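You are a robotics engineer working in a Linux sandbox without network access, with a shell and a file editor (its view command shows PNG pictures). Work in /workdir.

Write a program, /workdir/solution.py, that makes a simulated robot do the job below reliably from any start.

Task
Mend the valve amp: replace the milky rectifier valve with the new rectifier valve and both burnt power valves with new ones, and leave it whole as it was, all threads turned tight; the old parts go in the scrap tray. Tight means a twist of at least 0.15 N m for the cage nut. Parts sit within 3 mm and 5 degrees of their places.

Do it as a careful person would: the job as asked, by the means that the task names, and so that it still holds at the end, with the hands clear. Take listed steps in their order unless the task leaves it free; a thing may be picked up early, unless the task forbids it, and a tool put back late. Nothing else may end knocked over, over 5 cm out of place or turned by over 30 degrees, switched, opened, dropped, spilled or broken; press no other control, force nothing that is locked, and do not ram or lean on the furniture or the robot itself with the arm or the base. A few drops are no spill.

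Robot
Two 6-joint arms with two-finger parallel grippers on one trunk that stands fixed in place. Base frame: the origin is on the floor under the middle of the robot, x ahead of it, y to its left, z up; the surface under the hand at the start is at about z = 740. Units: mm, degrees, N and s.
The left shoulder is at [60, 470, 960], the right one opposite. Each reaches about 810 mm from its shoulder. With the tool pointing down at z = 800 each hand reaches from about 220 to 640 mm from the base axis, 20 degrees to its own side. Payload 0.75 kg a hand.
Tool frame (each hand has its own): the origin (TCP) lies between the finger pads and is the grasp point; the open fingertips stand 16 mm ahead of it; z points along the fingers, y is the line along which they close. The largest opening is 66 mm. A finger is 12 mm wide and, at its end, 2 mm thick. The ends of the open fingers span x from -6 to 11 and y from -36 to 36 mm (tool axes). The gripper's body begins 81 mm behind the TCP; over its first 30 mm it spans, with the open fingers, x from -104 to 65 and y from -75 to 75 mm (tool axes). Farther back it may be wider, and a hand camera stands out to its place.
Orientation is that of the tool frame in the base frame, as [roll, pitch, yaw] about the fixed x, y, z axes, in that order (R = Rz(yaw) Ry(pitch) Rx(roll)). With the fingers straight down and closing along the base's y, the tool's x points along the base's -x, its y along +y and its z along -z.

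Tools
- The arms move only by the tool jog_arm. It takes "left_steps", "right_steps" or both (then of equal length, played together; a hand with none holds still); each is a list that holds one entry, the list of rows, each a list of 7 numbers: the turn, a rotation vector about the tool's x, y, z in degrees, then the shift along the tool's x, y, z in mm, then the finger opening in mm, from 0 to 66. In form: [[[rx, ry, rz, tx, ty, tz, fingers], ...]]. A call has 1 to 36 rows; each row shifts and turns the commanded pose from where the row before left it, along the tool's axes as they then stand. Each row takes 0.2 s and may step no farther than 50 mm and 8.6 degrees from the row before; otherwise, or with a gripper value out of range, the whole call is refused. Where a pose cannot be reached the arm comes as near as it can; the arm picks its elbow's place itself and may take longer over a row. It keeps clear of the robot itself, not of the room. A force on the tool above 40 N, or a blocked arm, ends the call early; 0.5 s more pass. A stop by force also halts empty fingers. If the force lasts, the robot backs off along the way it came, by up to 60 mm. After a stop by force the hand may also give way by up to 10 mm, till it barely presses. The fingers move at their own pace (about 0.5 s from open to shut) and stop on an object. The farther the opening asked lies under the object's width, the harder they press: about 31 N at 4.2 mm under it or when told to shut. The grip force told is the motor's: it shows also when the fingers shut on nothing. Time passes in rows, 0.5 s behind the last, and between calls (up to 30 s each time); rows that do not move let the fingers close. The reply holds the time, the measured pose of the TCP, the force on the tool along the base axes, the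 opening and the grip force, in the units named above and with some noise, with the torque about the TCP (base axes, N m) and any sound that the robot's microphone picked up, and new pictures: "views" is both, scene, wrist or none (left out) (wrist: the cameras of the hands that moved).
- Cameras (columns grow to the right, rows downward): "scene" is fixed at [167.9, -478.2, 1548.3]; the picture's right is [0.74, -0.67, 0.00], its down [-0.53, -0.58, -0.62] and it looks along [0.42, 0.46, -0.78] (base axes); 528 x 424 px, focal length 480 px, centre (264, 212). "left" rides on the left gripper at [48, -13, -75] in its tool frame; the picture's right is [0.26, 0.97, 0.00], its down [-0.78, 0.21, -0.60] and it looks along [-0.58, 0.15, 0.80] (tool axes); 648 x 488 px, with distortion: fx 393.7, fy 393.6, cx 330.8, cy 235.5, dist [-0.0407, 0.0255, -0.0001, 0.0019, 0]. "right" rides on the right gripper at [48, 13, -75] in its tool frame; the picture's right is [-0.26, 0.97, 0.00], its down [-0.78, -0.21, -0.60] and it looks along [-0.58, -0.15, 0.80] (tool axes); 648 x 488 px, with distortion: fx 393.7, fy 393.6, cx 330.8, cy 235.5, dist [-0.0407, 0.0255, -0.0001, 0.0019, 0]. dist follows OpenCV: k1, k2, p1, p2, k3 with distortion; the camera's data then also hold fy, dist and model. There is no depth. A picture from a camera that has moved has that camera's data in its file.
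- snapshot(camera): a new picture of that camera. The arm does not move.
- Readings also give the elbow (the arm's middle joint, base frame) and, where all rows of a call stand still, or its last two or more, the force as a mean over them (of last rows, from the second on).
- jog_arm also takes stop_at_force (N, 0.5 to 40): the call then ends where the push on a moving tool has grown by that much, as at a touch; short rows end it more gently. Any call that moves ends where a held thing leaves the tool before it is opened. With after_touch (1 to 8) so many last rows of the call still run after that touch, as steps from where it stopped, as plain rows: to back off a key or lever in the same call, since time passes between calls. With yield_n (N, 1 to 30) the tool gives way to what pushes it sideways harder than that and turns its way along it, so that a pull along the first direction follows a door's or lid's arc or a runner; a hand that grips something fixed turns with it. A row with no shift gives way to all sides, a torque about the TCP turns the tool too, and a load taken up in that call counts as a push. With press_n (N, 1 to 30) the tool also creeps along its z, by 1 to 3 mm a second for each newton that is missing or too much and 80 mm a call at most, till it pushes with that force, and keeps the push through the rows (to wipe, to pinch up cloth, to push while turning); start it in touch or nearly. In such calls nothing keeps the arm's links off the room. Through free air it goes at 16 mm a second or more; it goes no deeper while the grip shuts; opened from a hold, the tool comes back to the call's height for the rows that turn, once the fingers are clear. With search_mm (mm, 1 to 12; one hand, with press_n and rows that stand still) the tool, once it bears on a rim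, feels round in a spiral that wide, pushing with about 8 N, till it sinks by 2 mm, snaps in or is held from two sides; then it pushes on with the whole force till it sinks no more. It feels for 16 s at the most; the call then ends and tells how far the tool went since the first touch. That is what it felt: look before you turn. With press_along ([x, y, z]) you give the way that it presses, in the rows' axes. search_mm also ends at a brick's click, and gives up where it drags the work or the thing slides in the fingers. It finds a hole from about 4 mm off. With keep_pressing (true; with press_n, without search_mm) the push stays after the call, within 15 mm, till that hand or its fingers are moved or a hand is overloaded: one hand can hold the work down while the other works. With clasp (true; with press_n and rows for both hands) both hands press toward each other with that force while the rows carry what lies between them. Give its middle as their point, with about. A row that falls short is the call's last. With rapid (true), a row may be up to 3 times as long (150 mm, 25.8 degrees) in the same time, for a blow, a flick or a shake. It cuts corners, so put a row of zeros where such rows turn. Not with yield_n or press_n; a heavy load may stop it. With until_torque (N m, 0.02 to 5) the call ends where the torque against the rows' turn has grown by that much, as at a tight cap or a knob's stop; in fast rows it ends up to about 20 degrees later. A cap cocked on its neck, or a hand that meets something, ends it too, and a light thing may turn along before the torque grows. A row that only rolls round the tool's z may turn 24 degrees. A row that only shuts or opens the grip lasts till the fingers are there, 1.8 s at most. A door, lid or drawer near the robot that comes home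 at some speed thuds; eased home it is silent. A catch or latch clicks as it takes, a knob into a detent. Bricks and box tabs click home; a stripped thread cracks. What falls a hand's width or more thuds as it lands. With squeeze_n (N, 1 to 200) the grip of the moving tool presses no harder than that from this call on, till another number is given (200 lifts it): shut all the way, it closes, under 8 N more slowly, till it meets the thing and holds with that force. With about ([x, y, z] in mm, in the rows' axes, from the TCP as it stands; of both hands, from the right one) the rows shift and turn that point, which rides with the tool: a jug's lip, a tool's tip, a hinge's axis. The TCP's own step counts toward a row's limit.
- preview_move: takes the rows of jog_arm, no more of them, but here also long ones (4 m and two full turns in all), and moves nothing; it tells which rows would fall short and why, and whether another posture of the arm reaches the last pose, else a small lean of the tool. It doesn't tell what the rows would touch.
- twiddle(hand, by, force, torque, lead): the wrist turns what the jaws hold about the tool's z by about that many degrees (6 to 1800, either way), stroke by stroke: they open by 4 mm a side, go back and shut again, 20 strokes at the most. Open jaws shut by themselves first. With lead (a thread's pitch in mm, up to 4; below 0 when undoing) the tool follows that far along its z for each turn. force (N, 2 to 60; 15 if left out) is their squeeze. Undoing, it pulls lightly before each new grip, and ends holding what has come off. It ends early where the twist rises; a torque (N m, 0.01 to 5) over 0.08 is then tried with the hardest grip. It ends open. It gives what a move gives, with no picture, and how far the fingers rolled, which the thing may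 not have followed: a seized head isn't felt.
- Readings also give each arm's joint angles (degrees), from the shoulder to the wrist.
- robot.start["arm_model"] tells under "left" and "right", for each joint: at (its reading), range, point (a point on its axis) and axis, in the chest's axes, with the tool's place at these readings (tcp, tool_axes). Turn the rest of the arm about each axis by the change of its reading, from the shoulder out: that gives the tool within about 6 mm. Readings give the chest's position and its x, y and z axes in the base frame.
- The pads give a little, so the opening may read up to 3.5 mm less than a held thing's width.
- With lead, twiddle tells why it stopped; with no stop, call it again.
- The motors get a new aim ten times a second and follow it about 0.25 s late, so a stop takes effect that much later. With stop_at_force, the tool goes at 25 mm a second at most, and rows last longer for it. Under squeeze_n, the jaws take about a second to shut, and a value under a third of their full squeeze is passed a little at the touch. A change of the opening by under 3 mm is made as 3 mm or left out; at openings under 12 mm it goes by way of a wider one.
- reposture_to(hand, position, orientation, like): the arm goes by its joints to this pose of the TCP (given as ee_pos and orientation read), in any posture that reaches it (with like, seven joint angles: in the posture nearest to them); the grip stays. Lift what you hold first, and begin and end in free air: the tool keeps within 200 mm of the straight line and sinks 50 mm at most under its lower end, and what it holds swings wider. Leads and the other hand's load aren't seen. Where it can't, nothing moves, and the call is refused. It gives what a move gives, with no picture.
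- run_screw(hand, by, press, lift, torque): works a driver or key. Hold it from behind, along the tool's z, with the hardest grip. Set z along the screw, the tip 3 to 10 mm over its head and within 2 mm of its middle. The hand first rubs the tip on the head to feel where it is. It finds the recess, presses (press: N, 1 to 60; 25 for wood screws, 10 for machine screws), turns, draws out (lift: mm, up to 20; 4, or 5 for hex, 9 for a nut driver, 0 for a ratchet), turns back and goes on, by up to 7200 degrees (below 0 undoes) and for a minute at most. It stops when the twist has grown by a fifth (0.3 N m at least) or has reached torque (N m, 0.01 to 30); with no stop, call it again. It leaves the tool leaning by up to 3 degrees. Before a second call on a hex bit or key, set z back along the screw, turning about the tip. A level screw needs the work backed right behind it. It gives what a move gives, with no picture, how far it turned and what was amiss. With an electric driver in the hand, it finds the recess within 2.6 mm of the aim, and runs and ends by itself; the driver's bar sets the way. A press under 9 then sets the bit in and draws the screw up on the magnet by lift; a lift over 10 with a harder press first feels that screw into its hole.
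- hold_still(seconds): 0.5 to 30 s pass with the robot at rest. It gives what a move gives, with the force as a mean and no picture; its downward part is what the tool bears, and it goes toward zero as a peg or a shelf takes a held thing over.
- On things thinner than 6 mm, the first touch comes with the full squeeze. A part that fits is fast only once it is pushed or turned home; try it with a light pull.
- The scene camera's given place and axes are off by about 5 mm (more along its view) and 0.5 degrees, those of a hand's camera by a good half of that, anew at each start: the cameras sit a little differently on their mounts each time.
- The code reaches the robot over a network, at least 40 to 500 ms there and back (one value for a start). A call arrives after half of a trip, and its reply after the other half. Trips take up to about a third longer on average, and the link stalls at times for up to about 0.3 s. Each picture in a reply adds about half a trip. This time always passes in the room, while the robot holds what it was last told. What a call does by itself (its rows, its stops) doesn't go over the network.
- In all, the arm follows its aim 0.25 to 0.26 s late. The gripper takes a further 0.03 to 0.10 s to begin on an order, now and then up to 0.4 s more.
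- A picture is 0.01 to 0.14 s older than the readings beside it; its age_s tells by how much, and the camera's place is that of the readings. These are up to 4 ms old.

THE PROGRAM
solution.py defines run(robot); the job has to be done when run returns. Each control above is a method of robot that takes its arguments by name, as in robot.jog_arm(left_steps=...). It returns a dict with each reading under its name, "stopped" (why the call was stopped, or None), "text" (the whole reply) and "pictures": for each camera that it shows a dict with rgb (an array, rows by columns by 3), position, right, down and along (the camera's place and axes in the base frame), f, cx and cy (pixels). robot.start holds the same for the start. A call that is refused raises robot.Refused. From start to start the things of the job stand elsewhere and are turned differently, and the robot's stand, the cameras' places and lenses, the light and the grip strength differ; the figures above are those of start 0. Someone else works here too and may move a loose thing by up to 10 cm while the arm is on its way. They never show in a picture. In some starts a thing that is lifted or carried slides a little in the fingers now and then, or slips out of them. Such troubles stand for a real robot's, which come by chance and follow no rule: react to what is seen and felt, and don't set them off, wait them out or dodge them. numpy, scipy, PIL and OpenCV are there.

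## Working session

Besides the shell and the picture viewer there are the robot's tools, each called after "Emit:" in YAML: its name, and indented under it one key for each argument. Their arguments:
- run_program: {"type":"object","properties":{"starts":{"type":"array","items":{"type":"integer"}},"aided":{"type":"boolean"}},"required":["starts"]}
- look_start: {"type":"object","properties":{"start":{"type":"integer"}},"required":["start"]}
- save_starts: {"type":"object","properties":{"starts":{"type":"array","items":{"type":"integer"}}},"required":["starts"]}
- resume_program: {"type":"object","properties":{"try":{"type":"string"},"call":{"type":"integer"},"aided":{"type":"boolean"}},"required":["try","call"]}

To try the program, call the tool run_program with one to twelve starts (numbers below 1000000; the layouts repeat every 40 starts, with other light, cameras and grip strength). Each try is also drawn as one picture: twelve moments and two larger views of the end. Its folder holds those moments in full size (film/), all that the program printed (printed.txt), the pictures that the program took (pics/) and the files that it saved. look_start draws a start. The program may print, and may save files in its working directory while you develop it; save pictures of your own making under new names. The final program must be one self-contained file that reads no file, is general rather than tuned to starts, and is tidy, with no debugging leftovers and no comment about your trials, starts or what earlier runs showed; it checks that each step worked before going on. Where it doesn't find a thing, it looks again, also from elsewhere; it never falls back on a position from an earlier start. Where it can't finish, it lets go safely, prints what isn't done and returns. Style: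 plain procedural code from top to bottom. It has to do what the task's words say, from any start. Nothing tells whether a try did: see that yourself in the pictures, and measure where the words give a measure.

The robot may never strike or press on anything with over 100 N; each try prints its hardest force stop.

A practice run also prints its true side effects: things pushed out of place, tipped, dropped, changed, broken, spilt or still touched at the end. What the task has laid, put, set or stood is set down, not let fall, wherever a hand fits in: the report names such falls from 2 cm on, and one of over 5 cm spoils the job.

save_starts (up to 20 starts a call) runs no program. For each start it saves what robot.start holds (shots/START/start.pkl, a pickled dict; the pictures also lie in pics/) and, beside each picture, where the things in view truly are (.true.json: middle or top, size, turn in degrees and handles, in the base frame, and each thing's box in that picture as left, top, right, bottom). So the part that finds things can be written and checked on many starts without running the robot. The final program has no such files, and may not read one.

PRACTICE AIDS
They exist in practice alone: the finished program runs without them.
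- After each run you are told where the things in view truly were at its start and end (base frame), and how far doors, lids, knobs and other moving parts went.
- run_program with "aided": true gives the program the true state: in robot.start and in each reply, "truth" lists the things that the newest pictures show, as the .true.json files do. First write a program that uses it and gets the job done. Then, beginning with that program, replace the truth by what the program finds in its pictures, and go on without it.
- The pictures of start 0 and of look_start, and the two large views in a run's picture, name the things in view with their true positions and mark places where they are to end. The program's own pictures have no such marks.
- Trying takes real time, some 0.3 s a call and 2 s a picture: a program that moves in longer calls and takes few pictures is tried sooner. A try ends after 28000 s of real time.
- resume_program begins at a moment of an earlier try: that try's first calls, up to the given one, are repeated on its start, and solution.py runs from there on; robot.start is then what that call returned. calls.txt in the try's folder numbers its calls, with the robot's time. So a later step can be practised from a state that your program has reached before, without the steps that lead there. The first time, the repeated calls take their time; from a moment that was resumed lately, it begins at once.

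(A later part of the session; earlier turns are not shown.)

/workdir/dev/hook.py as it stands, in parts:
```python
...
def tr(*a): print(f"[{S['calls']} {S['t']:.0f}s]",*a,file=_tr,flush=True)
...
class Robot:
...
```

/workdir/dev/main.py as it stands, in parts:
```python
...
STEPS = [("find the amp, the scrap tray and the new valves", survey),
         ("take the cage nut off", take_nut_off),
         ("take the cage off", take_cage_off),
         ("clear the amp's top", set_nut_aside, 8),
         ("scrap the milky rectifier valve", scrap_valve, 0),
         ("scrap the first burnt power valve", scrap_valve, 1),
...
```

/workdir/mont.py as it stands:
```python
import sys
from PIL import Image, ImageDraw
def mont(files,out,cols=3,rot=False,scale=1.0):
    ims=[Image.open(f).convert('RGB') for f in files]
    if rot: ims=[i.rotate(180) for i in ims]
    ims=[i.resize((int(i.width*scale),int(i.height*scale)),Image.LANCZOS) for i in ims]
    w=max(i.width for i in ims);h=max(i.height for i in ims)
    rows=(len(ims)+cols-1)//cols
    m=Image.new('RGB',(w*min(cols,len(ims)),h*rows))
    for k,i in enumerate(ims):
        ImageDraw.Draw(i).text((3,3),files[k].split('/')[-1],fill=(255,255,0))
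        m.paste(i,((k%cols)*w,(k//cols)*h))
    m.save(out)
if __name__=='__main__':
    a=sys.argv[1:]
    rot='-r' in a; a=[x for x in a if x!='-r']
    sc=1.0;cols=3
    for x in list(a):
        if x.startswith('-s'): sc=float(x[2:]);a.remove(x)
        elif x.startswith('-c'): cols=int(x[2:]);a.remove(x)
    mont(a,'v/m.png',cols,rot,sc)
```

Emit:
run_program:
  starts: [140,141,142,143,144,145,146,147,148,149]
  aided: false

```text
start 140: the program ran to its end; ended at 1245 s after 478 calls; force stops 0; side effects: none; picture: runs/054_start140/film.png
truly, at the start (base frame, mm): valve cage middle [501.0, -50.0, 854.0], turned -90.0 degrees; new rectifier valve middle [519.0, -281.0, 789.0], turned -95.0 degrees; new power valve middle [455.0, -275.0, 785.0], turned -95.0 degrees; new power valve middle [391.0, -269.0, 785.0], turned -95.0 degrees; cage nut middle [501.0, -174.0, 806.0], turned -90.0 degrees; milky rectifier valve middle [501.0, 7.0, 841.0], turned -90.0 degrees; burnt power valve middle [501.0, -50.0, 837.0], turned -90.0 degrees; burnt power valve middle [501.0, -107.0, 837.0], turned -90.0 degrees; scrap tray top [537.0, 230.0, 744.0], turned -90.0 degrees; valve amplifier middle [540.0, -50.0, 800.0], turned -90.0 degrees; valve holder middle [455.0, -275.0, 748.0], turned -95.0 degrees; scrap tray middle [537.0, 230.0, 755.0], turned -90.0 degrees
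truly, at the end (base frame, mm): valve cage middle [503.0, -50.0, 854.0], turned -90.0 degrees; new rectifier valve middle [502.0, 7.0, 841.0], turned -90.0 degrees; new power valve middle [502.0, -50.0, 837.0], turned -91.0 degrees; new power valve middle [502.0, -107.0, 837.0], turned -90.0 degrees; cage nut middle [502.0, -174.0, 806.0], turned 153.0 degrees; milky rectifier valve middle [539.0, 268.0, 761.0], turned 80.0 degrees; burnt power valve middle [541.0, 228.0, 759.0], turned 80.0 degrees; burnt power valve middle [541.0, 186.0, 759.0], turned 87.0 degrees; scrap tray top [536.0, 226.0, 744.0], turned -89.0 degrees; valve holder middle [470.0, -272.0, 748.0], turned -94.0 degrees; tailpiece spacer middle [472.0, -385.0, 746.0], turned -90.0 degrees; thumbwheel middle [472.0, -440.0, 746.0], turned -90.0 degrees; scrap tray middle [536.0, 226.0, 755.0], turned -89.0 degrees; thumb nut middle [527.0, -385.0, 748.0], turned -90.0 degrees; thumbwheel middle [472.0, -495.0, 746.0], turned -90.0 degrees; thumb nut middle [527.0, -440.0, 748.0], turned -90.0 degrees
The amp is mended.

start 141: the program ran to its end; ended at 1233 s after 439 calls; force stops 0; side effects: none; picture: runs/054_start141/film.png
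truly, at the start (base frame, mm): valve cage middle [501.0, -50.0, 854.0], turned -90.0 degrees; new rectifier valve middle [609.0, -313.0, 789.0], turned -96.0 degrees; new power valve middle [545.0, -307.0, 785.0], turned -96.0 degrees; new power valve middle [481.0, -301.0, 785.0], turned -96.0 degrees; cage nut middle [501.0, -174.0, 806.0], turned -90.0 degrees; milky rectifier valve middle [501.0, 7.0, 841.0], turned -90.0 degrees; burnt power valve middle [501.0, -50.0, 837.0], turned -90.0 degrees; burnt power valve middle [501.0, -107.0, 837.0], turned -90.0 degrees; scrap tray top [537.0, 230.0, 744.0], turned -90.0 degrees; valve amplifier middle [540.0, -50.0, 800.0], turned -90.0 degrees; scrap tray middle [537.0, 230.0, 755.0], turned -90.0 degrees; tailpiece spacer middle [472.0, -385.0, 746.0], turned -90.0 degrees; valve holder middle [545.0, -307.0, 748.0], turned -96.0 degrees
truly, at the end (base frame, mm): valve cage middle [501.0, -49.0, 854.0], turned -90.0 degrees; new rectifier valve middle [501.0, 8.0, 841.0], turned -91.0 degrees; new power valve middle [501.0, -49.0, 837.0], turned -91.0 degrees; new power valve middle [500.0, -106.0, 837.0], turned -91.0 degrees; cage nut middle [500.0, -173.0, 806.0], turned 122.0 degrees; milky rectifier valve middle [542.0, 271.0, 761.0], turned 86.0 degrees; burnt power valve middle [543.0, 233.0, 759.0], turned 79.0 degrees; burnt power valve middle [544.0, 193.0, 759.0], turned 87.0 degrees; scrap tray top [537.0, 229.0, 744.0], turned -90.0 degrees; tailpiece spacer middle [472.0, -385.0, 746.0], turned -90.0 degrees; thumbwheel middle [472.0, -440.0, 746.0], turned -90.0 degrees; power plug middle [310.0, 515.0, 746.0], turned 80.0 degrees; thumb nut middle [527.0, -385.0, 748.0], turned -90.0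 degrees; scrap tray middle [537.0, 229.0, 755.0], turned -90.0 degrees; valve holder middle [555.0, -303.0, 748.0], turned -94.0 degrees; thumbwheel middle [472.0, -495.0, 746.0], turned -90.0 degrees
The amp is mended.

start 142: the program ran to its end; ended at 1163 s after 458 calls; force stops 0; side effects: none; picture: runs/054_start142/film.png
truly, at the start (base frame, mm): valve cage middle [501.0, -50.0, 854.0], turned -90.0 degrees; new rectifier valve middle [563.0, -319.0, 789.0], turned -93.0 degrees; new power valve middle [499.0, -316.0, 785.0], turned -93.0 degrees; new power valve middle [436.0, -313.0, 785.0], turned -93.0 degrees; cage nut middle [501.0, -174.0, 806.0], turned -90.0 degrees; milky rectifier valve middle [501.0, 7.0, 841.0], turned -90.0 degrees; burnt power valve middle [501.0, -50.0, 837.0], turned -90.0 degrees; burnt power valve middle [501.0, -107.0, 837.0], turned -90.0 degrees; scrap tray top [537.0, 230.0, 744.0], turned -90.0 degrees; valve holder middle [499.0, -316.0, 748.0], turned -93.0 degrees; tailpiece spacer middle [472.0, -385.0, 746.0], turned -90.0 degrees; valve amplifier middle [540.0, -50.0, 800.0], turned -90.0 degrees; thumb nut middle [527.0, -385.0, 748.0], turned -90.0 degrees; thumbwheel middle [472.0, -440.0, 746.0], turned -90.0 degrees; tone knob middle [582.0, -385.0, 750.0], turned -90.0 degrees; thumbwheel middle [472.0, -495.0, 746.0], turned -90.0 degrees
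truly, at the end (base frame, mm): valve cage middle [501.0, -49.0, 854.0], turned -90.0 degrees; new rectifier valve middle [501.0, 7.0, 841.0], turned -91.0 degrees; new power valve middle [501.0, -50.0, 837.0], turned -91.0 degrees; new power valve middle [500.0, -107.0, 837.0], turned -91.0 degrees; cage nut middle [500.0, -174.0, 806.0], turned -57.0 degrees; milky rectifier valve middle [542.0, 269.0, 761.0], turned 82.0 degrees; burnt power valve middle [543.0, 230.0, 759.0], turned 80.0 degrees; burnt power valve middle [542.0, 191.0, 759.0], turned 88.0 degrees; scrap tray top [537.0, 229.0, 744.0], turned -90.0 degrees; tailpiece spacer middle [472.0, -385.0, 746.0], turned -90.0 degrees; valve holder middle [507.0, -315.0, 748.0], turned -93.0 degrees; power plug middle [310.0, 515.0, 746.0], turned 80.0 degrees; thumbwheel middle [472.0, -440.0, 746.0], turned -90.0 degrees; thumb nut middle [527.0, -385.0, 748.0], turned -90.0 degrees; scrap tray middle [537.0, 229.0, 755.0], turned -90.0 degrees; power lead middle [409.0, 535.0, 743.0]
The amp is mended.

start 143: the program ran to its end; ended at 1097 s after 436 calls; force stops 0; side effects: none; picture: runs/054_start143/film.png
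truly, at the start (base frame, mm): valve cage middle [501.0, -50.0, 854.0], turned -90.0 degrees; new rectifier valve middle [524.0, -316.0, 789.0], turned -88.0 degrees; new power valve middle [460.0, -318.0, 785.0], turned -88.0 degrees; new power valve middle [396.0, -320.0, 785.0], turned -88.0 degrees; cage nut middle [501.0, -174.0, 806.0], turned -90.0 degrees; milky rectifier valve middle [501.0, 7.0, 841.0], turned -90.0 degrees; burnt power valve middle [501.0, -50.0, 837.0], turned -90.0 degrees; burnt power valve middle [501.0, -107.0, 837.0], turned -90.0 degrees; scrap tray top [537.0, 230.0, 744.0], turned -90.0 degrees; valve holder middle [460.0, -318.0, 748.0], turned -88.0 degrees; valve amplifier middle [540.0, -50.0, 800.0], turned -90.0 degrees; tailpiece spacer middle [472.0, -385.0, 746.0], turned -90.0 degrees
truly, at the end (base frame, mm): valve cage middle [501.0, -49.0, 854.0], turned -90.0 degrees; new rectifier valve middle [501.0, 8.0, 841.0], turned -90.0 degrees; new power valve middle [501.0, -49.0, 837.0], turned -91.0 degrees; new power valve middle [500.0, -106.0, 837.0], turned -91.0 degrees; cage nut middle [500.0, -173.0, 806.0], turned 170.0 degrees; milky rectifier valve middle [547.0, 280.0, 761.0], turned 82.0 degrees; burnt power valve middle [545.0, 230.0, 759.0], turned 81.0 degrees; burnt power valve middle [544.0, 190.0, 759.0], turned 88.0 degrees; scrap tray top [537.0, 228.0, 744.0], turned -89.0 degrees; valve holder middle [472.0, -315.0, 748.0], turned -88.0 degrees; tailpiece spacer middle [472.0, -385.0, 746.0], turned -90.0 degrees; thumbwheel middle [472.0, -440.0, 746.0], turned -90.0 degrees; thumb nut middle [527.0, -385.0, 748.0], turned -90.0 degrees; scrap tray middle [537.0, 228.0, 755.0], turned -89.0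 degrees; power plug middle [310.0, 515.0, 746.0], turned 80.0 degrees; thumbwheel middle [472.0, -495.0, 746.0], turned -90.0 degrees
The amp is mended.

start 144: the program ran to its end; ended at 1094 s after 449 calls; force stops 0; side effects: none; picture: runs/054_start144/film.png
truly, at the start (base frame, mm): valve cage middle [501.0, -50.0, 854.0], turned -90.0 degrees; new rectifier valve middle [609.0, -257.0, 789.0], turned -75.0 degrees; new power valve middle [547.0, -274.0, 785.0], turned -75.0 degrees; new power valve middle [485.0, -290.0, 785.0], turned -75.0 degrees; cage nut middle [501.0, -174.0, 806.0], turned -90.0 degrees; milky rectifier valve middle [501.0, 7.0, 841.0], turned -90.0 degrees; burnt power valve middle [501.0, -50.0, 837.0], turned -90.0 degrees; burnt power valve middle [501.0, -107.0, 837.0], turned -90.0 degrees; scrap tray top [537.0, 230.0, 744.0], turned -90.0 degrees; valve holder middle [547.0, -274.0, 748.0], turned -75.0 degrees; tailpiece spacer middle [472.0, -385.0, 746.0], turned -90.0 degrees; valve amplifier middle [540.0, -50.0, 800.0], turned -90.0 degrees; thumb nut middle [527.0, -385.0, 748.0], turned -90.0 degrees; thumbwheel middle [472.0, -440.0, 746.0], turned -90.0 degrees; tone knob middle [582.0, -385.0, 750.0], turned -90.0 degrees; thumb nut middle [527.0, -440.0, 748.0], turned -90.0 degrees
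truly, at the end (base frame, mm): valve cage middle [501.0, -49.0, 854.0], turned -90.0 degrees; new rectifier valve middle [501.0, 8.0, 841.0], turned -91.0 degrees; new power valve middle [501.0, -49.0, 837.0], turned -91.0 degrees; new power valve middle [501.0, -106.0, 837.0], turned -91.0 degrees; cage nut middle [501.0, -173.0, 806.0], turned 63.0 degrees; milky rectifier valve middle [543.0, 269.0, 761.0], turned 85.0 degrees; burnt power valve middle [543.0, 233.0, 759.0], turned 75.0 degrees; burnt power valve middle [545.0, 193.0, 759.0], turned 87.0 degrees; scrap tray top [537.0, 230.0, 744.0], turned -90.0 degrees; tailpiece spacer middle [472.0, -385.0, 746.0], turned -90.0 degrees; power plug middle [310.0, 515.0, 746.0], turned 80.0 degrees; thumbwheel middle [472.0, -440.0, 746.0], turned -90.0 degrees; scrap tray middle [537.0, 230.0, 755.0], turned -90.0 degrees; thumb nut middle [527.0, -385.0, 748.0], turned -90.0 degrees; power plug middle [310.0, 555.0, 746.0], turned -60.0 degrees; power lead middle [409.0, 535.0, 743.0]
The amp is mended.

start 145: the program ran to its end; ended at 1166 s after 450 calls; force stops 0; side effects: none; picture: runs/054_start145/film.png
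truly, at the start (base frame, mm): valve cage middle [501.0, -50.0, 854.0], turned -90.0 degrees; new rectifier valve middle [543.0, -284.0, 789.0], turned -76.0 degrees; new power valve middle [481.0, -299.0, 785.0], turned -76.0 degrees; new power valve middle [419.0, -314.0, 785.0], turned -76.0 degrees; cage nut middle [501.0, -174.0, 806.0], turned -90.0 degrees; milky rectifier valve middle [501.0, 7.0, 841.0], turned -90.0 degrees; burnt power valve middle [501.0, -50.0, 837.0], turned -90.0 degrees; burnt power valve middle [501.0, -107.0, 837.0], turned -90.0 degrees; scrap tray top [537.0, 230.0, 744.0], turned -90.0 degrees; valve holder middle [481.0, -299.0, 748.0], turned -76.0 degrees; tailpiece spacer middle [472.0, -385.0, 746.0], turned -90.0 degrees; thumb nut middle [527.0, -385.0, 748.0], turned -90.0 degrees; thumbwheel middle [472.0, -440.0, 746.0], turned -90.0 degrees; valve amplifier middle [540.0, -50.0, 800.0], turned -90.0 degrees; thumb nut middle [527.0, -440.0, 748.0], turned -90.0 degrees; tone knob middle [582.0, -385.0, 750.0], turned -90.0 degrees
truly, at the end (base frame, mm): valve cage middle [501.0, -49.0, 854.0], turned -90.0 degrees; new rectifier valve middle [501.0, 8.0, 841.0], turned -90.0 degrees; new power valve middle [501.0, -49.0, 837.0], turned -91.0 degrees; new power valve middle [501.0, -106.0, 837.0], turned -90.0 degrees; cage nut middle [500.0, -173.0, 806.0], turned 121.0 degrees; milky rectifier valve middle [544.0, 269.0, 761.0], turned 87.0 degrees; burnt power valve middle [541.0, 232.0, 759.0], turned 74.0 degrees; burnt power valve middle [541.0, 191.0, 759.0], turned 87.0 degrees; scrap tray top [537.0, 228.0, 744.0], turned -90.0 degrees; valve holder middle [489.0, -295.0, 748.0], turned -75.0 degrees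; tailpiece spacer middle [472.0, -385.0, 746.0], turned -90.0 degrees; thumbwheel middle [472.0, -440.0, 746.0], turned -90.0 degrees; thumb nut middle [527.0, -385.0, 748.0], turned -90.0 degrees; scrap tray middle [537.0, 228.0, 755.0], turned -90.0 degrees; thumb nut middle [527.0, -440.0, 748.0], turned -90.0 degrees; thumbwheel middle [472.0, -495.0, 746.0], turned -90.0 degrees
The amp is mended.

start 146: the program ran to its end; ended at 1189 s after 459 calls; force stops 0; side effects: none; picture: runs/054_start146/film.png
truly, at the start (base frame, mm): valve cage middle [501.0, -50.0, 854.0], turned -90.0 degrees; new rectifier valve middle [481.0, -298.0, 789.0], turned -92.0 degrees; new power valve middle [417.0, -295.0, 785.0], turned -92.0 degrees; new power valve middle [353.0, -293.0, 785.0], turned -92.0 degrees; cage nut middle [501.0, -174.0, 806.0], turned -90.0 degrees; milky rectifier valve middle [501.0, 7.0, 841.0], turned -90.0 degrees; burnt power valve middle [501.0, -50.0, 837.0], turned -90.0 degrees; burnt power valve middle [501.0, -107.0, 837.0], turned -90.0 degrees; scrap tray top [537.0, 230.0, 744.0], turned -90.0 degrees; valve holder middle [417.0, -295.0, 748.0], turned -92.0 degrees; valve amplifier middle [540.0, -50.0, 800.0], turned -90.0 degrees; tailpiece spacer middle [472.0, -385.0, 746.0], turned -90.0 degrees; thumb nut middle [527.0, -385.0, 748.0], turned -90.0 degrees; scrap tray middle [537.0, 230.0, 755.0], turned -90.0 degrees
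truly, at the end (base frame, mm): valve cage middle [502.0, -50.0, 854.0], turned -90.0 degrees; new rectifier valve middle [502.0, 7.0, 841.0], turned -89.0 degrees; new power valve middle [502.0, -50.0, 837.0], turned -90.0 degrees; new power valve middle [503.0, -107.0, 837.0], turned -90.0 degrees; cage nut middle [503.0, -174.0, 806.0], turned 15.0 degrees; milky rectifier valve middle [541.0, 267.0, 761.0], turned 86.0 degrees; burnt power valve middle [541.0, 228.0, 759.0], turned 77.0 degrees; burnt power valve middle [541.0, 187.0, 759.0], turned 87.0 degrees; scrap tray top [536.0, 225.0, 744.0], turned -89.0 degrees; valve holder middle [429.0, -294.0, 748.0], turned -93.0 degrees; tailpiece spacer middle [472.0, -385.0, 746.0], turned -90.0 degrees; scrap tray middle [536.0, 225.0, 755.0], turned -89.0 degrees; thumbwheel middle [472.0, -440.0, 746.0], turned -90.0 degrees; thumb nut middle [527.0, -385.0, 748.0], turned -90.0 degrees; thumbwheel middle [472.0, -495.0, 746.0], turned -90.0 degrees; thumb nut middle [527.0, -440.0, 748.0], turned -90.0 degrees
The amp is mended.

start 147: the program ran to its end; ended at 105 s after 60 calls; force stops 0; side effects: none; picture: runs/054_start147/film.png
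truly, at the start (base frame, mm): valve cage middle [501.0, -50.0, 854.0], turned -90.0 degrees; new rectifier valve middle [494.0, -262.0, 789.0], turned -71.0 degrees; new power valve middle [434.0, -283.0, 785.0], turned -71.0 degrees; new power valve middle [373.0, -303.0, 785.0], turned -71.0 degrees; cage nut middle [501.0, -174.0, 806.0], turned -90.0 degrees; milky rectifier valve middle [501.0, 7.0, 841.0], turned -90.0 degrees; burnt power valve middle [501.0, -50.0, 837.0], turned -90.0 degrees; burnt power valve middle [501.0, -107.0, 837.0], turned -90.0 degrees; scrap tray top [537.0, 230.0, 744.0], turned -90.0 degrees; valve holder middle [434.0, -283.0, 748.0], turned -71.0 degrees; tailpiece spacer middle [472.0, -385.0, 746.0], turned -90.0 degrees; valve amplifier middle [540.0, -50.0, 800.0], turned -90.0 degrees; thumb nut middle [527.0, -385.0, 748.0], turned -90.0 degrees; thumbwheel middle [472.0, -440.0, 746.0], turned -90.0 degrees; tone knob middle [582.0, -385.0, 750.0], turned -90.0 degrees; thumb nut middle [527.0, -440.0, 748.0], turned -90.0 degrees
truly, at the end (base frame, mm): valve cage middle [501.0, -50.0, 854.0], turned -90.0 degrees; new rectifier valve middle [494.0, -262.0, 789.0], turned -71.0 degrees; new power valve middle [434.0, -283.0, 785.0], turned -71.0 degrees; new power valve middle [373.0, -303.0, 785.0], turned -71.0 degrees; cage nut middle [501.0, -174.0, 806.0], turned -90.0 degrees; milky rectifier valve middle [501.0, 7.0, 841.0], turned -90.0 degrees; burnt power valve middle [501.0, -50.0, 837.0], turned -90.0 degrees; burnt power valve middle [501.0, -107.0, 837.0], turned -90.0 degrees; scrap tray top [537.0, 230.0, 744.0], turned -90.0 degrees; valve holder middle [434.0, -283.0, 748.0], turned -71.0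 degrees; tailpiece spacer middle [472.0, -385.0, 746.0], turned -90.0 degrees; valve amplifier middle [540.0, -50.0, 800.0], turned -90.0 degrees; thumbwheel middle [472.0, -440.0, 746.0], turned -90.0 degrees; thumb nut middle [527.0, -385.0, 748.0], turned -90.0 degrees; thumb nut middle [527.0, -440.0, 748.0], turned -90.0 degrees; thumbwheel middle [472.0, -495.0, 746.0], turned -90.0 degrees
Trouble: the right arm was stopped: out of reach.
Trouble: the left arm was stopped: out of reach.
Trouble: the left arm was stopped: out of reach.
Trouble: the left arm was stopped: out of reach.
Trouble: the left arm was stopped: out of reach.
Trouble: the left arm was stopped: out of reach.
Trouble: the left arm was stopped: out of reach.
Not done: find the amp, the scrap tray and the new valves; take the cage nut off; take the cage off; clear the amp's top; scrap the milky rectifier valve; scrap the first burnt power valve; scrap the second burnt power valve; fit the new rectifier valve; fit the first new power valve; fit the second new power valve; put the cage back; put the cage nut back; turn the cage nut tight.
Trouble: the left arm was stopped: out of reach.
Trouble: the left arm was stopped: out of reach.
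Trouble: the left arm was stopped: out of reach.
Trouble: the left arm was stopped: out of reach.
Trouble: the left arm was stopped: out of reach.
Trouble: the left arm was stopped: out of reach.
Trouble: the left arm was stopped: out of reach.
Trouble: the right arm was stopped: out of reach.
Trouble: the right arm met something on its way.

start 148: the program ran to its end; ended at 1224 s after 488 calls; force stops 0; side effects: none; picture: runs/054_start148/film.png
truly, at the start (base frame, mm): valve cage middle [501.0, -50.0, 854.0], turned -90.0 degrees; new rectifier valve middle [598.0, -309.0, 789.0], turned -112.0 degrees; new power valve middle [538.0, -285.0, 785.0], turned -112.0 degrees; new power valve middle [479.0, -261.0, 785.0], turned -112.0 degrees; cage nut middle [501.0, -174.0, 806.0], turned -90.0 degrees; milky rectifier valve middle [501.0, 7.0, 841.0], turned -90.0 degrees; burnt power valve middle [501.0, -50.0, 837.0], turned -90.0 degrees; burnt power valve middle [501.0, -107.0, 837.0], turned -90.0 degrees; scrap tray top [537.0, 230.0, 744.0], turned -90.0 degrees; tailpiece spacer middle [472.0, -385.0, 746.0], turned -90.0 degrees; valve holder middle [538.0, -285.0, 748.0], turned -112.0 degrees; thumb nut middle [527.0, -385.0, 748.0], turned -90.0 degrees; thumbwheel middle [472.0, -440.0, 746.0], turned -90.0 degrees; valve amplifier middle [540.0, -50.0, 800.0], turned -90.0 degrees; thumb nut middle [527.0, -440.0, 748.0], turned -90.0 degrees
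truly, at the end (base frame, mm): valve cage middle [502.0, -50.0, 854.0], turned -90.0 degrees; new rectifier valve middle [501.0, 7.0, 841.0], turned -91.0 degrees; new power valve middle [502.0, -50.0, 837.0], turned -90.0 degrees; new power valve middle [502.0, -107.0, 837.0], turned -90.0 degrees; cage nut middle [502.0, -174.0, 806.0], turned 154.0 degrees; milky rectifier valve middle [542.0, 266.0, 761.0], turned 79.0 degrees; burnt power valve middle [541.0, 227.0, 759.0], turned 77.0 degrees; burnt power valve middle [543.0, 187.0, 759.0], turned 87.0 degrees; scrap tray top [536.0, 225.0, 744.0], turned -89.0 degrees; tailpiece spacer middle [472.0, -385.0, 746.0], turned -90.0 degrees; thumbwheel middle [472.0, -440.0, 746.0], turned -90.0 degrees; power plug middle [310.0, 515.0, 746.0], turned 80.0 degrees; thumb nut middle [527.0, -385.0, 748.0], turned -90.0 degrees; valve holder middle [549.0, -282.0, 748.0], turned -112.0 degrees; thumbwheel middle [472.0, -495.0, 746.0], turned -90.0 degrees; scrap tray middle [536.0, 225.0, 755.0], turned -89.0 degrees
The amp is mended.

start 149: the program ran to its end; ended at 1167 s after 439 calls; force stops 0; side effects: none; picture: runs/054_start149/film.png
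truly, at the start (base frame, mm): valve cage middle [501.0, -50.0, 854.0], turned -90.0 degrees; new rectifier valve middle [549.0, -258.0, 789.0], turned -75.0 degrees; new power valve middle [488.0, -275.0, 785.0], turned -75.0 degrees; new power valve middle [426.0, -293.0, 785.0], turned -75.0 degrees; cage nut middle [501.0, -174.0, 806.0], turned -90.0 degrees; milky rectifier valve middle [501.0, 7.0, 841.0], turned -90.0 degrees; burnt power valve middle [501.0, -50.0, 837.0], turned -90.0 degrees; burnt power valve middle [501.0, -107.0, 837.0], turned -90.0 degrees; scrap tray top [537.0, 230.0, 744.0], turned -90.0 degrees; valve holder middle [488.0, -275.0, 748.0], turned -75.0 degrees; tailpiece spacer middle [472.0, -385.0, 746.0], turned -90.0 degrees; valve amplifier middle [540.0, -50.0, 800.0], turned -90.0 degrees; thumb nut middle [527.0, -385.0, 748.0], turned -90.0 degrees; thumbwheel middle [472.0, -440.0, 746.0], turned -90.0 degrees; tone knob middle [582.0, -385.0, 750.0], turned -90.0 degrees; thumbwheel middle [472.0, -495.0, 746.0], turned -90.0 degrees
truly, at the end (base frame, mm): valve cage middle [502.0, -50.0, 854.0], turned -90.0 degrees; new rectifier valve middle [501.0, 8.0, 841.0], turned -90.0 degrees; new power valve middle [501.0, -49.0, 837.0], turned -90.0 degrees; new power valve middle [502.0, -106.0, 837.0], turned -91.0 degrees; cage nut middle [502.0, -173.0, 806.0], turned 170.0 degrees; milky rectifier valve middle [543.0, 268.0, 761.0], turned 80.0 degrees; burnt power valve middle [544.0, 229.0, 759.0], turned 78.0 degrees; burnt power valve middle [544.0, 188.0, 759.0], turned 88.0 degrees; scrap tray top [537.0, 227.0, 744.0], turned -89.0 degrees; tailpiece spacer middle [472.0, -385.0, 746.0], turned -90.0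 degrees; valve holder middle [496.0, -272.0, 748.0], turned -74.0 degrees; thumbwheel middle [472.0, -440.0, 746.0], turned -90.0 degrees; scrap tray middle [537.0, 227.0, 755.0], turned -89.0 degrees; thumb nut middle [527.0, -385.0, 748.0], turned -90.0 degrees; thumbwheel middle [472.0, -495.0, 746.0], turned -90.0 degrees; thumb nut middle [527.0, -440.0, 748.0], turned -90.0 degrees
The amp is mended.
```

View /workdir/runs/054_start147/film.png

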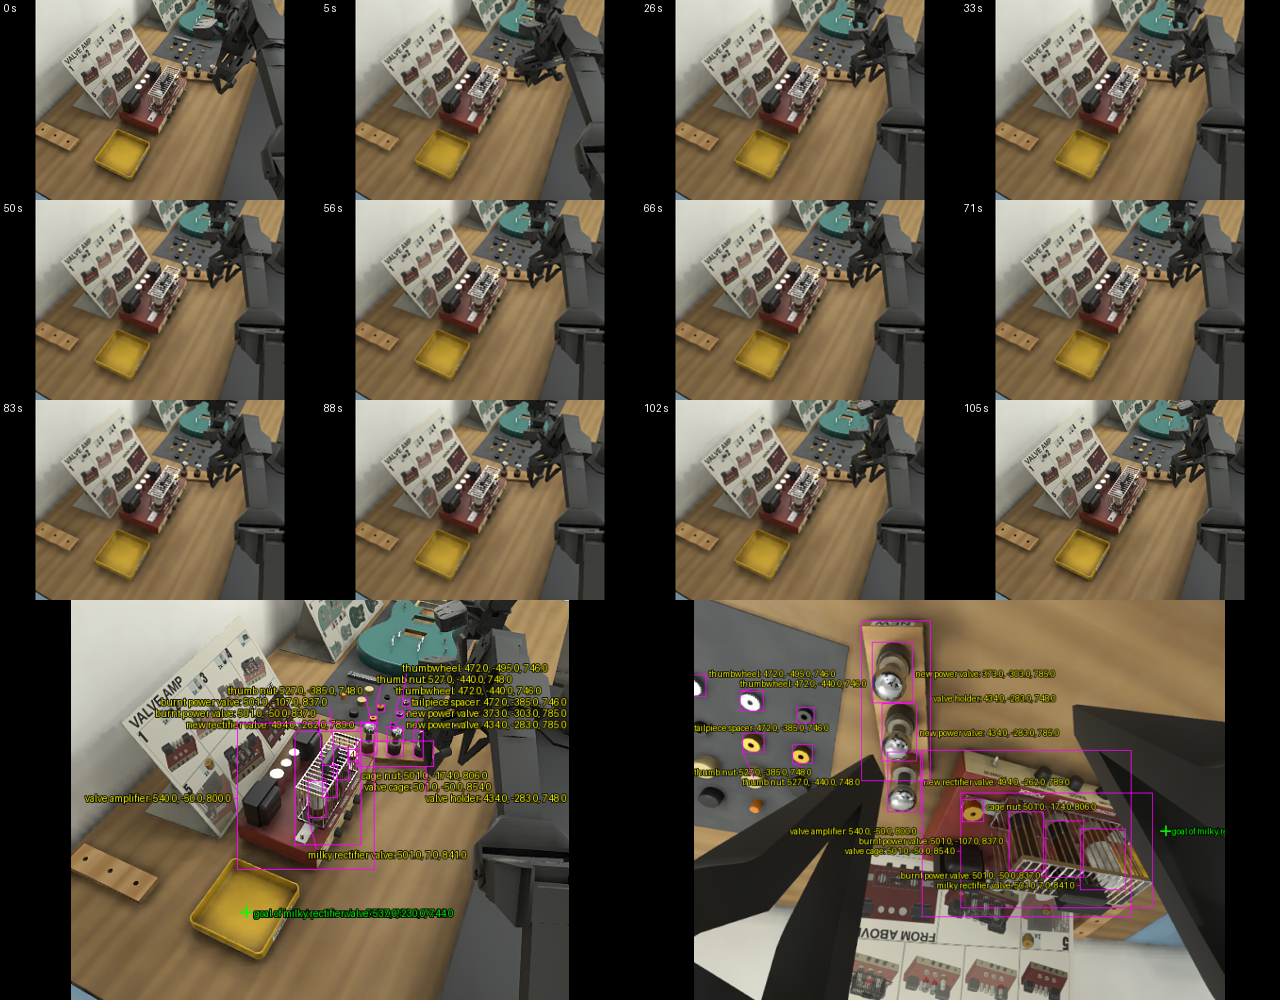

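```bash
cd /workdir; awk '{printf "%s:%s%s ", $1,$2,($4=="jog_arm"?"":"("$4")")} END{print ""}' runs/054_start147/calls.txt; ls runs/054_start147/pics runs/054_start147/film
```

```text
1:3.6 2:5.5 3:5.8(snapshot) 4:7.9 5:8.2(snapshot) 6:10.3 7:10.7(snapshot) 8:11.9(snapshot) 9:26.0 10:27.9 11:28.5(snapshot) 12:30.6 13:30.9(snapshot) 14:33.0 15:33.4(snapshot) 16:34.6(snapshot) 17:45.0 18:46.4(hold_still) 19:47.8(hold_still) 20:48.9 21:50.3(hold_still) 22:51.7(hold_still) 23:52.8 24:54.2(hold_still) 25:55.6(hold_still) 26:56.8 27:58.2(hold_still) 28:59.6(hold_still) 29:60.8 30:62.1(hold_still) 31:63.8(hold_still) 32:64.8 33:66.2(hold_still) 34:67.6(hold_still) 35:68.7 36:69.9 37:71.3(hold_still) 38:72.6(hold_still) 39:73.8 40:75.2(hold_still) 41:76.5(hold_still) 42:77.6 43:79.0(hold_still) 44:80.4(hold_still) 45:81.5 46:82.9(hold_still) 47:84.3(hold_still) 48:85.4 49:86.8(hold_still) 50:88.2(hold_still) 51:89.4 52:90.8(hold_still) 53:92.2(hold_still) 54:93.3 55:94.5 56:95.8(hold_still) 57:97.2(hold_still) 58:101.5 59:102.9(hold_still) 60:104.3(hold_still) 
runs/054_start147/film:
00_0s.png
01_5s.png
02_26s.png
03_33s.png
04_50s.png
05_56s.png
06_66s.png
07_71s.png
08_83s.png
09_88s.png
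10_102s.png
11_105s.png

runs/054_start147/pics:
000_left.json
000_left.png
000_right.json
000_right.png
000_scene.json
000_scene.png
004_left.json
004_left.png
006_left.json
006_left.png
008_left.json
008_left.png
010_left.json
010_left.png
014_left.json
014_left.png
016_left.json
016_left.png
019_left.json
019_left.png
020_left.json
020_left.png
```

Emit:
save_starts:
  starts: [147]

```text
shots/147: start.pkl, pics/000_scene.true.json, pics/000_right.true.json, pics/000_left.true.json
```

```bash
cd /workdir && python3 mont.py -c2 runs/054_start147/pics/{000_left,010_left,020_left,000_right}.png; cat > dev/sol_survey.py <<'E'
import sys; sys.path.insert(0,'/workdir/dev')
import hook
import main as m
def run(robot):
    print({k:robot.start[k] for k in('left_ee_pos','right_ee_pos','left_orientation','right_orientation')})
    robot=hook.Robot(robot)
    _note=m.note
    def note(arm,r):
        if 'out of reach' in r.get('text',''): hook.tr('TEXT',r['text'][:900])
        _note(arm,r)
    m.note=note
    m.STEPS[:]=m.STEPS[:1]
    m.run(robot)
E
cp dev/sol_survey.py solution.py
```

```text
(no output)
```

View /workdir/v/m.png

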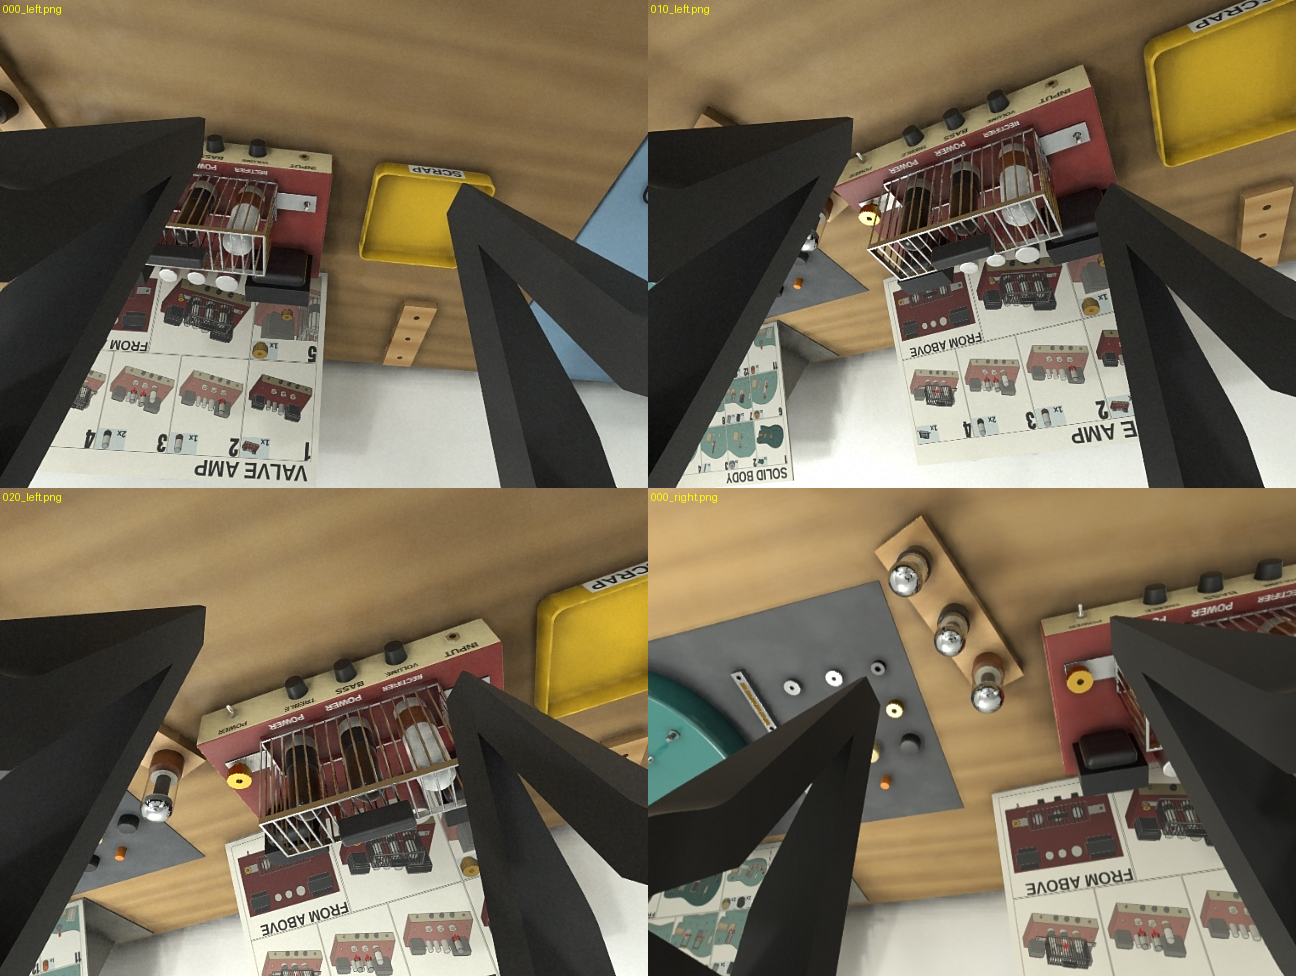

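Emit:
run_program:
  starts: [147]
  aided: true

```text
start 147: the program ran to its end; ended at 99 s after 29 calls; force stops 0; side effects: none; picture: runs/056_start147/film.png
truly, at the start (base frame, mm): valve cage middle [501.0, -50.0, 854.0], turned -90.0 degrees; new rectifier valve middle [494.0, -262.0, 789.0], turned -71.0 degrees; new power valve middle [434.0, -283.0, 785.0], turned -71.0 degrees; new power valve middle [373.0, -303.0, 785.0], turned -71.0 degrees; cage nut middle [501.0, -174.0, 806.0], turned -90.0 degrees; milky rectifier valve middle [501.0, 7.0, 841.0], turned -90.0 degrees; burnt power valve middle [501.0, -50.0, 837.0], turned -90.0 degrees; burnt power valve middle [501.0, -107.0, 837.0], turned -90.0 degrees; scrap tray top [537.0, 230.0, 744.0], turned -90.0 degrees; valve holder middle [434.0, -283.0, 748.0], turned -71.0 degrees; tailpiece spacer middle [472.0, -385.0, 746.0], turned -90.0 degrees; valve amplifier middle [540.0, -50.0, 800.0], turned -90.0 degrees; thumb nut middle [527.0, -385.0, 748.0], turned -90.0 degrees; thumbwheel middle [472.0, -440.0, 746.0], turned -90.0 degrees; tone knob middle [582.0, -385.0, 750.0], turned -90.0 degrees; thumb nut middle [527.0, -440.0, 748.0], turned -90.0 degrees
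truly, at the end (base frame, mm): valve cage middle [501.0, -50.0, 854.0], turned -90.0 degrees; new rectifier valve middle [494.0, -262.0, 789.0], turned -71.0 degrees; new power valve middle [434.0, -283.0, 785.0], turned -71.0 degrees; new power valve middle [373.0, -303.0, 785.0], turned -71.0 degrees; cage nut middle [501.0, -174.0, 806.0], turned -90.0 degrees; milky rectifier valve middle [501.0, 7.0, 841.0], turned -90.0 degrees; burnt power valve middle [501.0, -50.0, 837.0], turned -90.0 degrees; burnt power valve middle [501.0, -107.0, 837.0], turned -90.0 degrees; scrap tray top [537.0, 230.0, 744.0], turned -90.0 degrees; valve holder middle [434.0, -283.0, 748.0], turned -71.0 degrees; tailpiece spacer middle [472.0, -385.0, 746.0], turned -90.0 degrees; scrap tray middle [537.0, 230.0, 755.0], turned -90.0 degrees; thumbwheel middle [472.0, -440.0, 746.0], turned -90.0 degrees; thumb nut middle [527.0, -385.0, 748.0], turned -90.0 degrees; thumbwheel middle [472.0, -495.0, 746.0], turned -90.0 degrees; thumb nut middle [527.0, -440.0, 748.0], turned -90.0 degrees
{'left_ee_pos': [272.6, 100.3, 1109.6], 'right_ee_pos': [355.3, -221.2, 1064.6], 'left_orientation': [179.5, -0.4, -180.0], 'right_orientation': [-179.6, -0.4, -179.7]}
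[28] The amp is mended.
```

```bash
cd /workdir && cut -c1-170 runs/056_start147/trace.txt | head -24; grep -h -E '^\[(8|16) .*HUNT' runs/0{43,45,53}_start*/trace.txt | awk '{print $(NF-3)}' | sort | tr '\n' ' '; cat runs/054_start147/pics/010_left.json; cat > dev/sol_peek.py <<'E'
def run(robot):
    print(robot.start['text'])
    for name,row in [('left',[0,0,0,0,0,0,66]),('left',[0,0,0,0,0,-10,66]),('left',[0,0,0,0,10,0,66]),('left',[0,0,0,0,40,0,66]),('right',[0,0,0,0,-30,0,66])]:
        r=robot.jog_arm(**{name+'_steps':[[row]]},views='none')
        print(name,row,r['stopped'],r['text'][:420])
E
cp dev/sol_peek.py solution.py
```

```text
[1 4s] travel<find_amp l 14  [ 312.5   70.7 1063.8] F [-0.5  1.4 -1.5] Tz -0.02 gap 66.0  
[2 6s] set_grip<calibrate_camera l 4  [ 312.    70.4 1064. ] F [-0.3  0.1 -0.7] Tz 0.02 gap 20.1  
[4 8s] set_grip<calibrate_camera l 4  [ 311.8   70.3 1064.2] F [-0.3  0.7 -0.1] Tz -0.02 gap 42.1  
[6 10s] set_grip<calibrate_camera l 4  [ 311.5   70.  1064.6] F [-1.7  2.4 -2.2] Tz 0.0 gap 66.0  
[7 10s] CAL left True [-0.8  0.3 -0.3  0.3  0.  -0. ] [np.float64(0.94), np.float64(0.73), np.float64(0.86), np.float64(0.88)]
[8 10s] HUNT None [529.1   4.4 804.2] 9/0 0.88/240 1 views 9s
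[9 25s] travel<find_amp r 13  [ 312.1  -69.1 1061.7] F [-0.5 -1.1 -1.9] Tz 0.03 gap 66.0  
[10 27s] set_grip<calibrate_camera r 4  [ 312.3  -69.2 1061.9] F [-0.8 -1.  -1. ] Tz -0.06 gap 20.7  
[12 29s] set_grip<calibrate_camera r 4  [ 312.6  -68.8 1061.8] F [1.8 2.9 2.1] Tz -0.02 gap 41.7  
[14 32s] set_grip<calibrate_camera r 4  [ 312.9  -68.3 1061.2] F [2.4 4.  2.8] Tz 0.02 gap 65.7  
[15 32s] CAL right True [-3.  -0.9 -4.7  0.1  0.1  0.1] [np.float64(0.79), np.float64(0.6), np.float64(0.82), np.float64(0.99)]
[16 32s] HUNT None [533.6 -42.2 804.2] -1/0 0.91/253 1 views 8s
[17 47s] travel<park r 19  [ 312.8 -310.7 1020.6] F [-0.2 -1.2 -0.3] Tz -0.04 gap 65.7  
[18 51s] travel<peer l 16  [ 338.5  298.4 1029. ] F [ 0.1 -0.3 -0.4] Tz -0.01 gap 66.0  
[19 51s] LOOK survey_view ok amp 0.78/93 l[21.1 -4.6 -2.6  0.3 -1.1 -0.1] 1.4s
[19 51s] HUNT scrap tray [516.5 262.7 754.2] 4/0 0.72/99 1 views 2s
[20 58s] travel<peer l 14  [459.  311.5 935.1] F [ 1.8 -1.4  0.5] Tz 0.01 gap 66.0  
[21 58s] LOOK survey_view ok amp 0.81/124 l[ 8.1  5.   0.3 -0.1  0.1 -0.1] 1.2s
[21 58s] HUNT scrap tray [514.8 260.  754.2] 4/0 0.70/238 2 views 3s
[22 58s] LOOK confirm ok amp 0.80/123 l[-0.1  0.3 -0.4 -0.  -0.   0.1] tray 0.68/133 d[-0.8  0.   0.   0.   0.  -0.1] 2.4s
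[22 58s] SETTLE tray [514.  259.9 754.2] 4/0 -> [514.  259.9 754.2] 4/0 
[23 67s] travel<park l 15  [ 347.2  285.4 1019.8] F [0.1 0.1 0. ] Tz 0.01 gap 66.0  
[24 71s] travel<peer r 12  [ 347.6 -307.7 1017.9] F [-2.2  0.  -1.6] Tz 0.03 gap 65.7  
[25 71s] LOOK survey_view ok amp 0.95/109 r[-11.   -0.8   1.7   0.5   0.2   0. ] 1.2s
0.57/245 0.65/247 0.66/246 0.69/257 0.84/251 0.84/254 0.85/240 0.86/240 0.87/243 0.88/224 0.88/234 0.88/241 0.88/254 0.88/254 0.89/246 0.89/253 0.89/253 0.89/261 0.89/261 0.90/240 0.90/242 0.90/248 0.90/248 0.90/249 0.90/254 0.90/256 0.90/260 0.91/221 0.91/222 0.91/231 0.91/237 0.91/238 0.91/242 0.91/247 0.91/248 0.91/251 0.91/252 0.91/256 0.91/257 0.91/258 0.91/259 0.91/262 0.91/271 0.92/206 0.92/230 0.92/257 0.92/263 0.92/263 0.92/263 0.92/264 0.92/266 0.93/225 0.93/229 0.93/233 0.93/246 0.93/256 0.93/259 0.93/264 0.94/259 0.95/246 {"position": [255.9, 88.4, 1131.5], "right": [0.2629, 0.9642, -0.0365], "down": [0.6996, -0.1645, 0.6954], "along": [0.6644, -0.2083, -0.7178], "f": 393.7, "cx": 330.8, "cy": 235.5, "fy": 393.6, "dist": [-0.0407, 0.0255, -0.0001, 0.0019, 0], "model": "radial", "age_s": 0.038}
```

Emit:
resume_program:
  try: "054_start147"
  call: 17

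```text
start 147: the program ran to its end; ended at 51 s after 5 calls; force stops 0; side effects: none; picture: runs/057_start147/film.png
truly, at the start (base frame, mm): valve cage middle [501.0, -50.0, 854.0], turned -90.0 degrees; new rectifier valve middle [494.0, -262.0, 789.0], turned -71.0 degrees; new power valve middle [434.0, -283.0, 785.0], turned -71.0 degrees; new power valve middle [373.0, -303.0, 785.0], turned -71.0 degrees; cage nut middle [501.0, -174.0, 806.0], turned -90.0 degrees; milky rectifier valve middle [501.0, 7.0, 841.0], turned -90.0 degrees; burnt power valve middle [501.0, -50.0, 837.0], turned -90.0 degrees; burnt power valve middle [501.0, -107.0, 837.0], turned -90.0 degrees; scrap tray top [537.0, 230.0, 744.0], turned -90.0 degrees; valve holder middle [434.0, -283.0, 748.0], turned -71.0 degrees; tailpiece spacer middle [472.0, -385.0, 746.0], turned -90.0 degrees; valve amplifier middle [540.0, -50.0, 800.0], turned -90.0 degrees; thumb nut middle [527.0, -385.0, 748.0], turned -90.0 degrees; thumbwheel middle [472.0, -440.0, 746.0], turned -90.0 degrees; tone knob middle [582.0, -385.0, 750.0], turned -90.0 degrees; thumb nut middle [527.0, -440.0, 748.0], turned -90.0 degrees
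truly, at the end (base frame, mm): valve cage middle [501.0, -50.0, 854.0], turned -90.0 degrees; new rectifier valve middle [494.0, -262.0, 789.0], turned -71.0 degrees; new power valve middle [434.0, -283.0, 785.0], turned -71.0 degrees; new power valve middle [373.0, -303.0, 785.0], turned -71.0 degrees; cage nut middle [501.0, -174.0, 806.0], turned -90.0 degrees; milky rectifier valve middle [501.0, 7.0, 841.0], turned -90.0 degrees; burnt power valve middle [501.0, -50.0, 837.0], turned -90.0 degrees; burnt power valve middle [501.0, -107.0, 837.0], turned -90.0 degrees; scrap tray top [537.0, 230.0, 744.0], turned -90.0 degrees; valve holder middle [434.0, -283.0, 748.0], turned -71.0 degrees; valve amplifier middle [540.0, -50.0, 800.0], turned -90.0 degrees; tailpiece spacer middle [472.0, -385.0, 746.0], turned -90.0 degrees; scrap tray middle [537.0, 230.0, 755.0], turned -90.0 degrees; thumb nut middle [527.0, -385.0, 748.0], turned -90.0 degrees; thumbwheel middle [472.0, -440.0, 746.0], turned -90.0 degrees; tone knob middle [582.0, -385.0, 750.0], turned -90.0 degrees
 would meet the other arm; short by 32.0 mm and 6.0 degrees)
right joints allow a turn about the tool's z of: [140.0, -10.0]
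chest position: [0.0, 0.2, 960.0]
chest axes: [[1.0, 0.0, 0.0], [0.0, 1.0, 0.0], [0.0, 0.0, 1.0]]
left [0, 0, 0, 0, 0, 0, 66] None t: 46.1
left_ee_pos: [300.8, -6.4, 1007.5]
left_orientation: [172.3, 0.0, 159.2]
left_wrist_force: [-4.4, 19.1, -2.8]
left_mean force: [-4.87, 19.84, -2.52]
left_wrist_torque: [-3.06, -0.88, 0.8]
left_finger_gap: 65.7
left_finger_force: 0.1
left_joint angles: [65.2, 50.7, 0.0, 19.5, -6.0, 115.1, 42.1]
left_elbow: [173.0, 225.0, 1104.0]
right_ee_pos: [370.6, -161.8, 1066.9]
right_orientation: [-178.1, 5.3, -166.8]
rig
left [0, 0, 0, 0, 0, -10, 66] None t: 47.3
left_ee_pos: [298.7, -3.8, 1011.4]
left_orientation: [171.9, -0.8, 159.4]
left_wrist_force: [-9.4, 26.0, -8.9]
left_wrist_torque: [-2.48, -0.67, 0.67]
left_finger_gap: 65.7
left_finger_force: 0.1
left_joint angles: [65.2, 52.8, 0.0, 14.6, -5.9, 118.7, 42.0]
left_elbow: [175.0, 220.0, 1093.9]
left hand out of reach, approached as far as the arm can: row 1 (row 1: the arm is stretched; short by 5.0 mm and 0.0 d
left [0, 0, 0, 0, 10, 0, 66] None t: 48.3
left_ee_pos: [299.6, -0.4, 1008.5]
left_orientation: [171.8, -0.7, 158.8]
left_wrist_force: [-2.9, 11.0, 1.1]
left_wrist_torque: [-2.29, -0.88, 0.68]
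left_finger_gap: 65.7
left_finger_force: 0.1
left_joint angles: [65.1, 48.0, 0.0, 24.7, -5.9, 113.5, 41.7]
left_elbow: [171.0, 232.1, 1117.1]
right_ee_pos: [369.0, -157.6, 1067.1]
right_orientation: [-178.2, 5.5, -166.8]
right_wrist_force: [9.1, -23.0, 1.3]
righ
left [0, 0, 0, 0, 40, 0, 66] None t: 49.5
left_ee_pos: [308.6, 28.2, 1006.3]
left_orientation: [172.2, -1.9, 153.8]
left_wrist_force: [3.7, -8.2, 1.5]
left_wrist_torque: [0.04, 0.08, -0.02]
left_finger_gap: 65.7
left_finger_force: 0.1
left_joint angles: [62.7, 37.9, 0.0, 43.6, -5.3, 104.6, 35.2]
left_elbow: [166.1, 264.0, 1160.1]
right_ee_pos: [348.5, -135.7, 1064.2]
right_orientation: [-179.3, 4.9, -163.7]
right_wrist_force: [-1.0, -1.7, -0.1]
right
right [0, 0, 0, 0, -30, 0, 66] None t: 50.6
left_ee_pos: [312.6, 30.8, 1006.2]
left_orientation: [172.2, -1.6, 154.2]
left_wrist_force: [3.1, -8.7, 2.6]
left_wrist_torque: [0.09, 0.1, 0.04]
left_finger_gap: 65.7
left_finger_force: 0.0
left_joint angles: [62.2, 37.5, 0.0, 44.3, -5.4, 104.0, 35.2]
left_elbow: [167.1, 267.1, 1162.0]
right_ee_pos: [350.8, -150.7, 1050.8]
right_orientation: [-178.9, 3.3, -161.2]
right_wrist_force: [4.4, 3.7, 2.4]
right_wris
```

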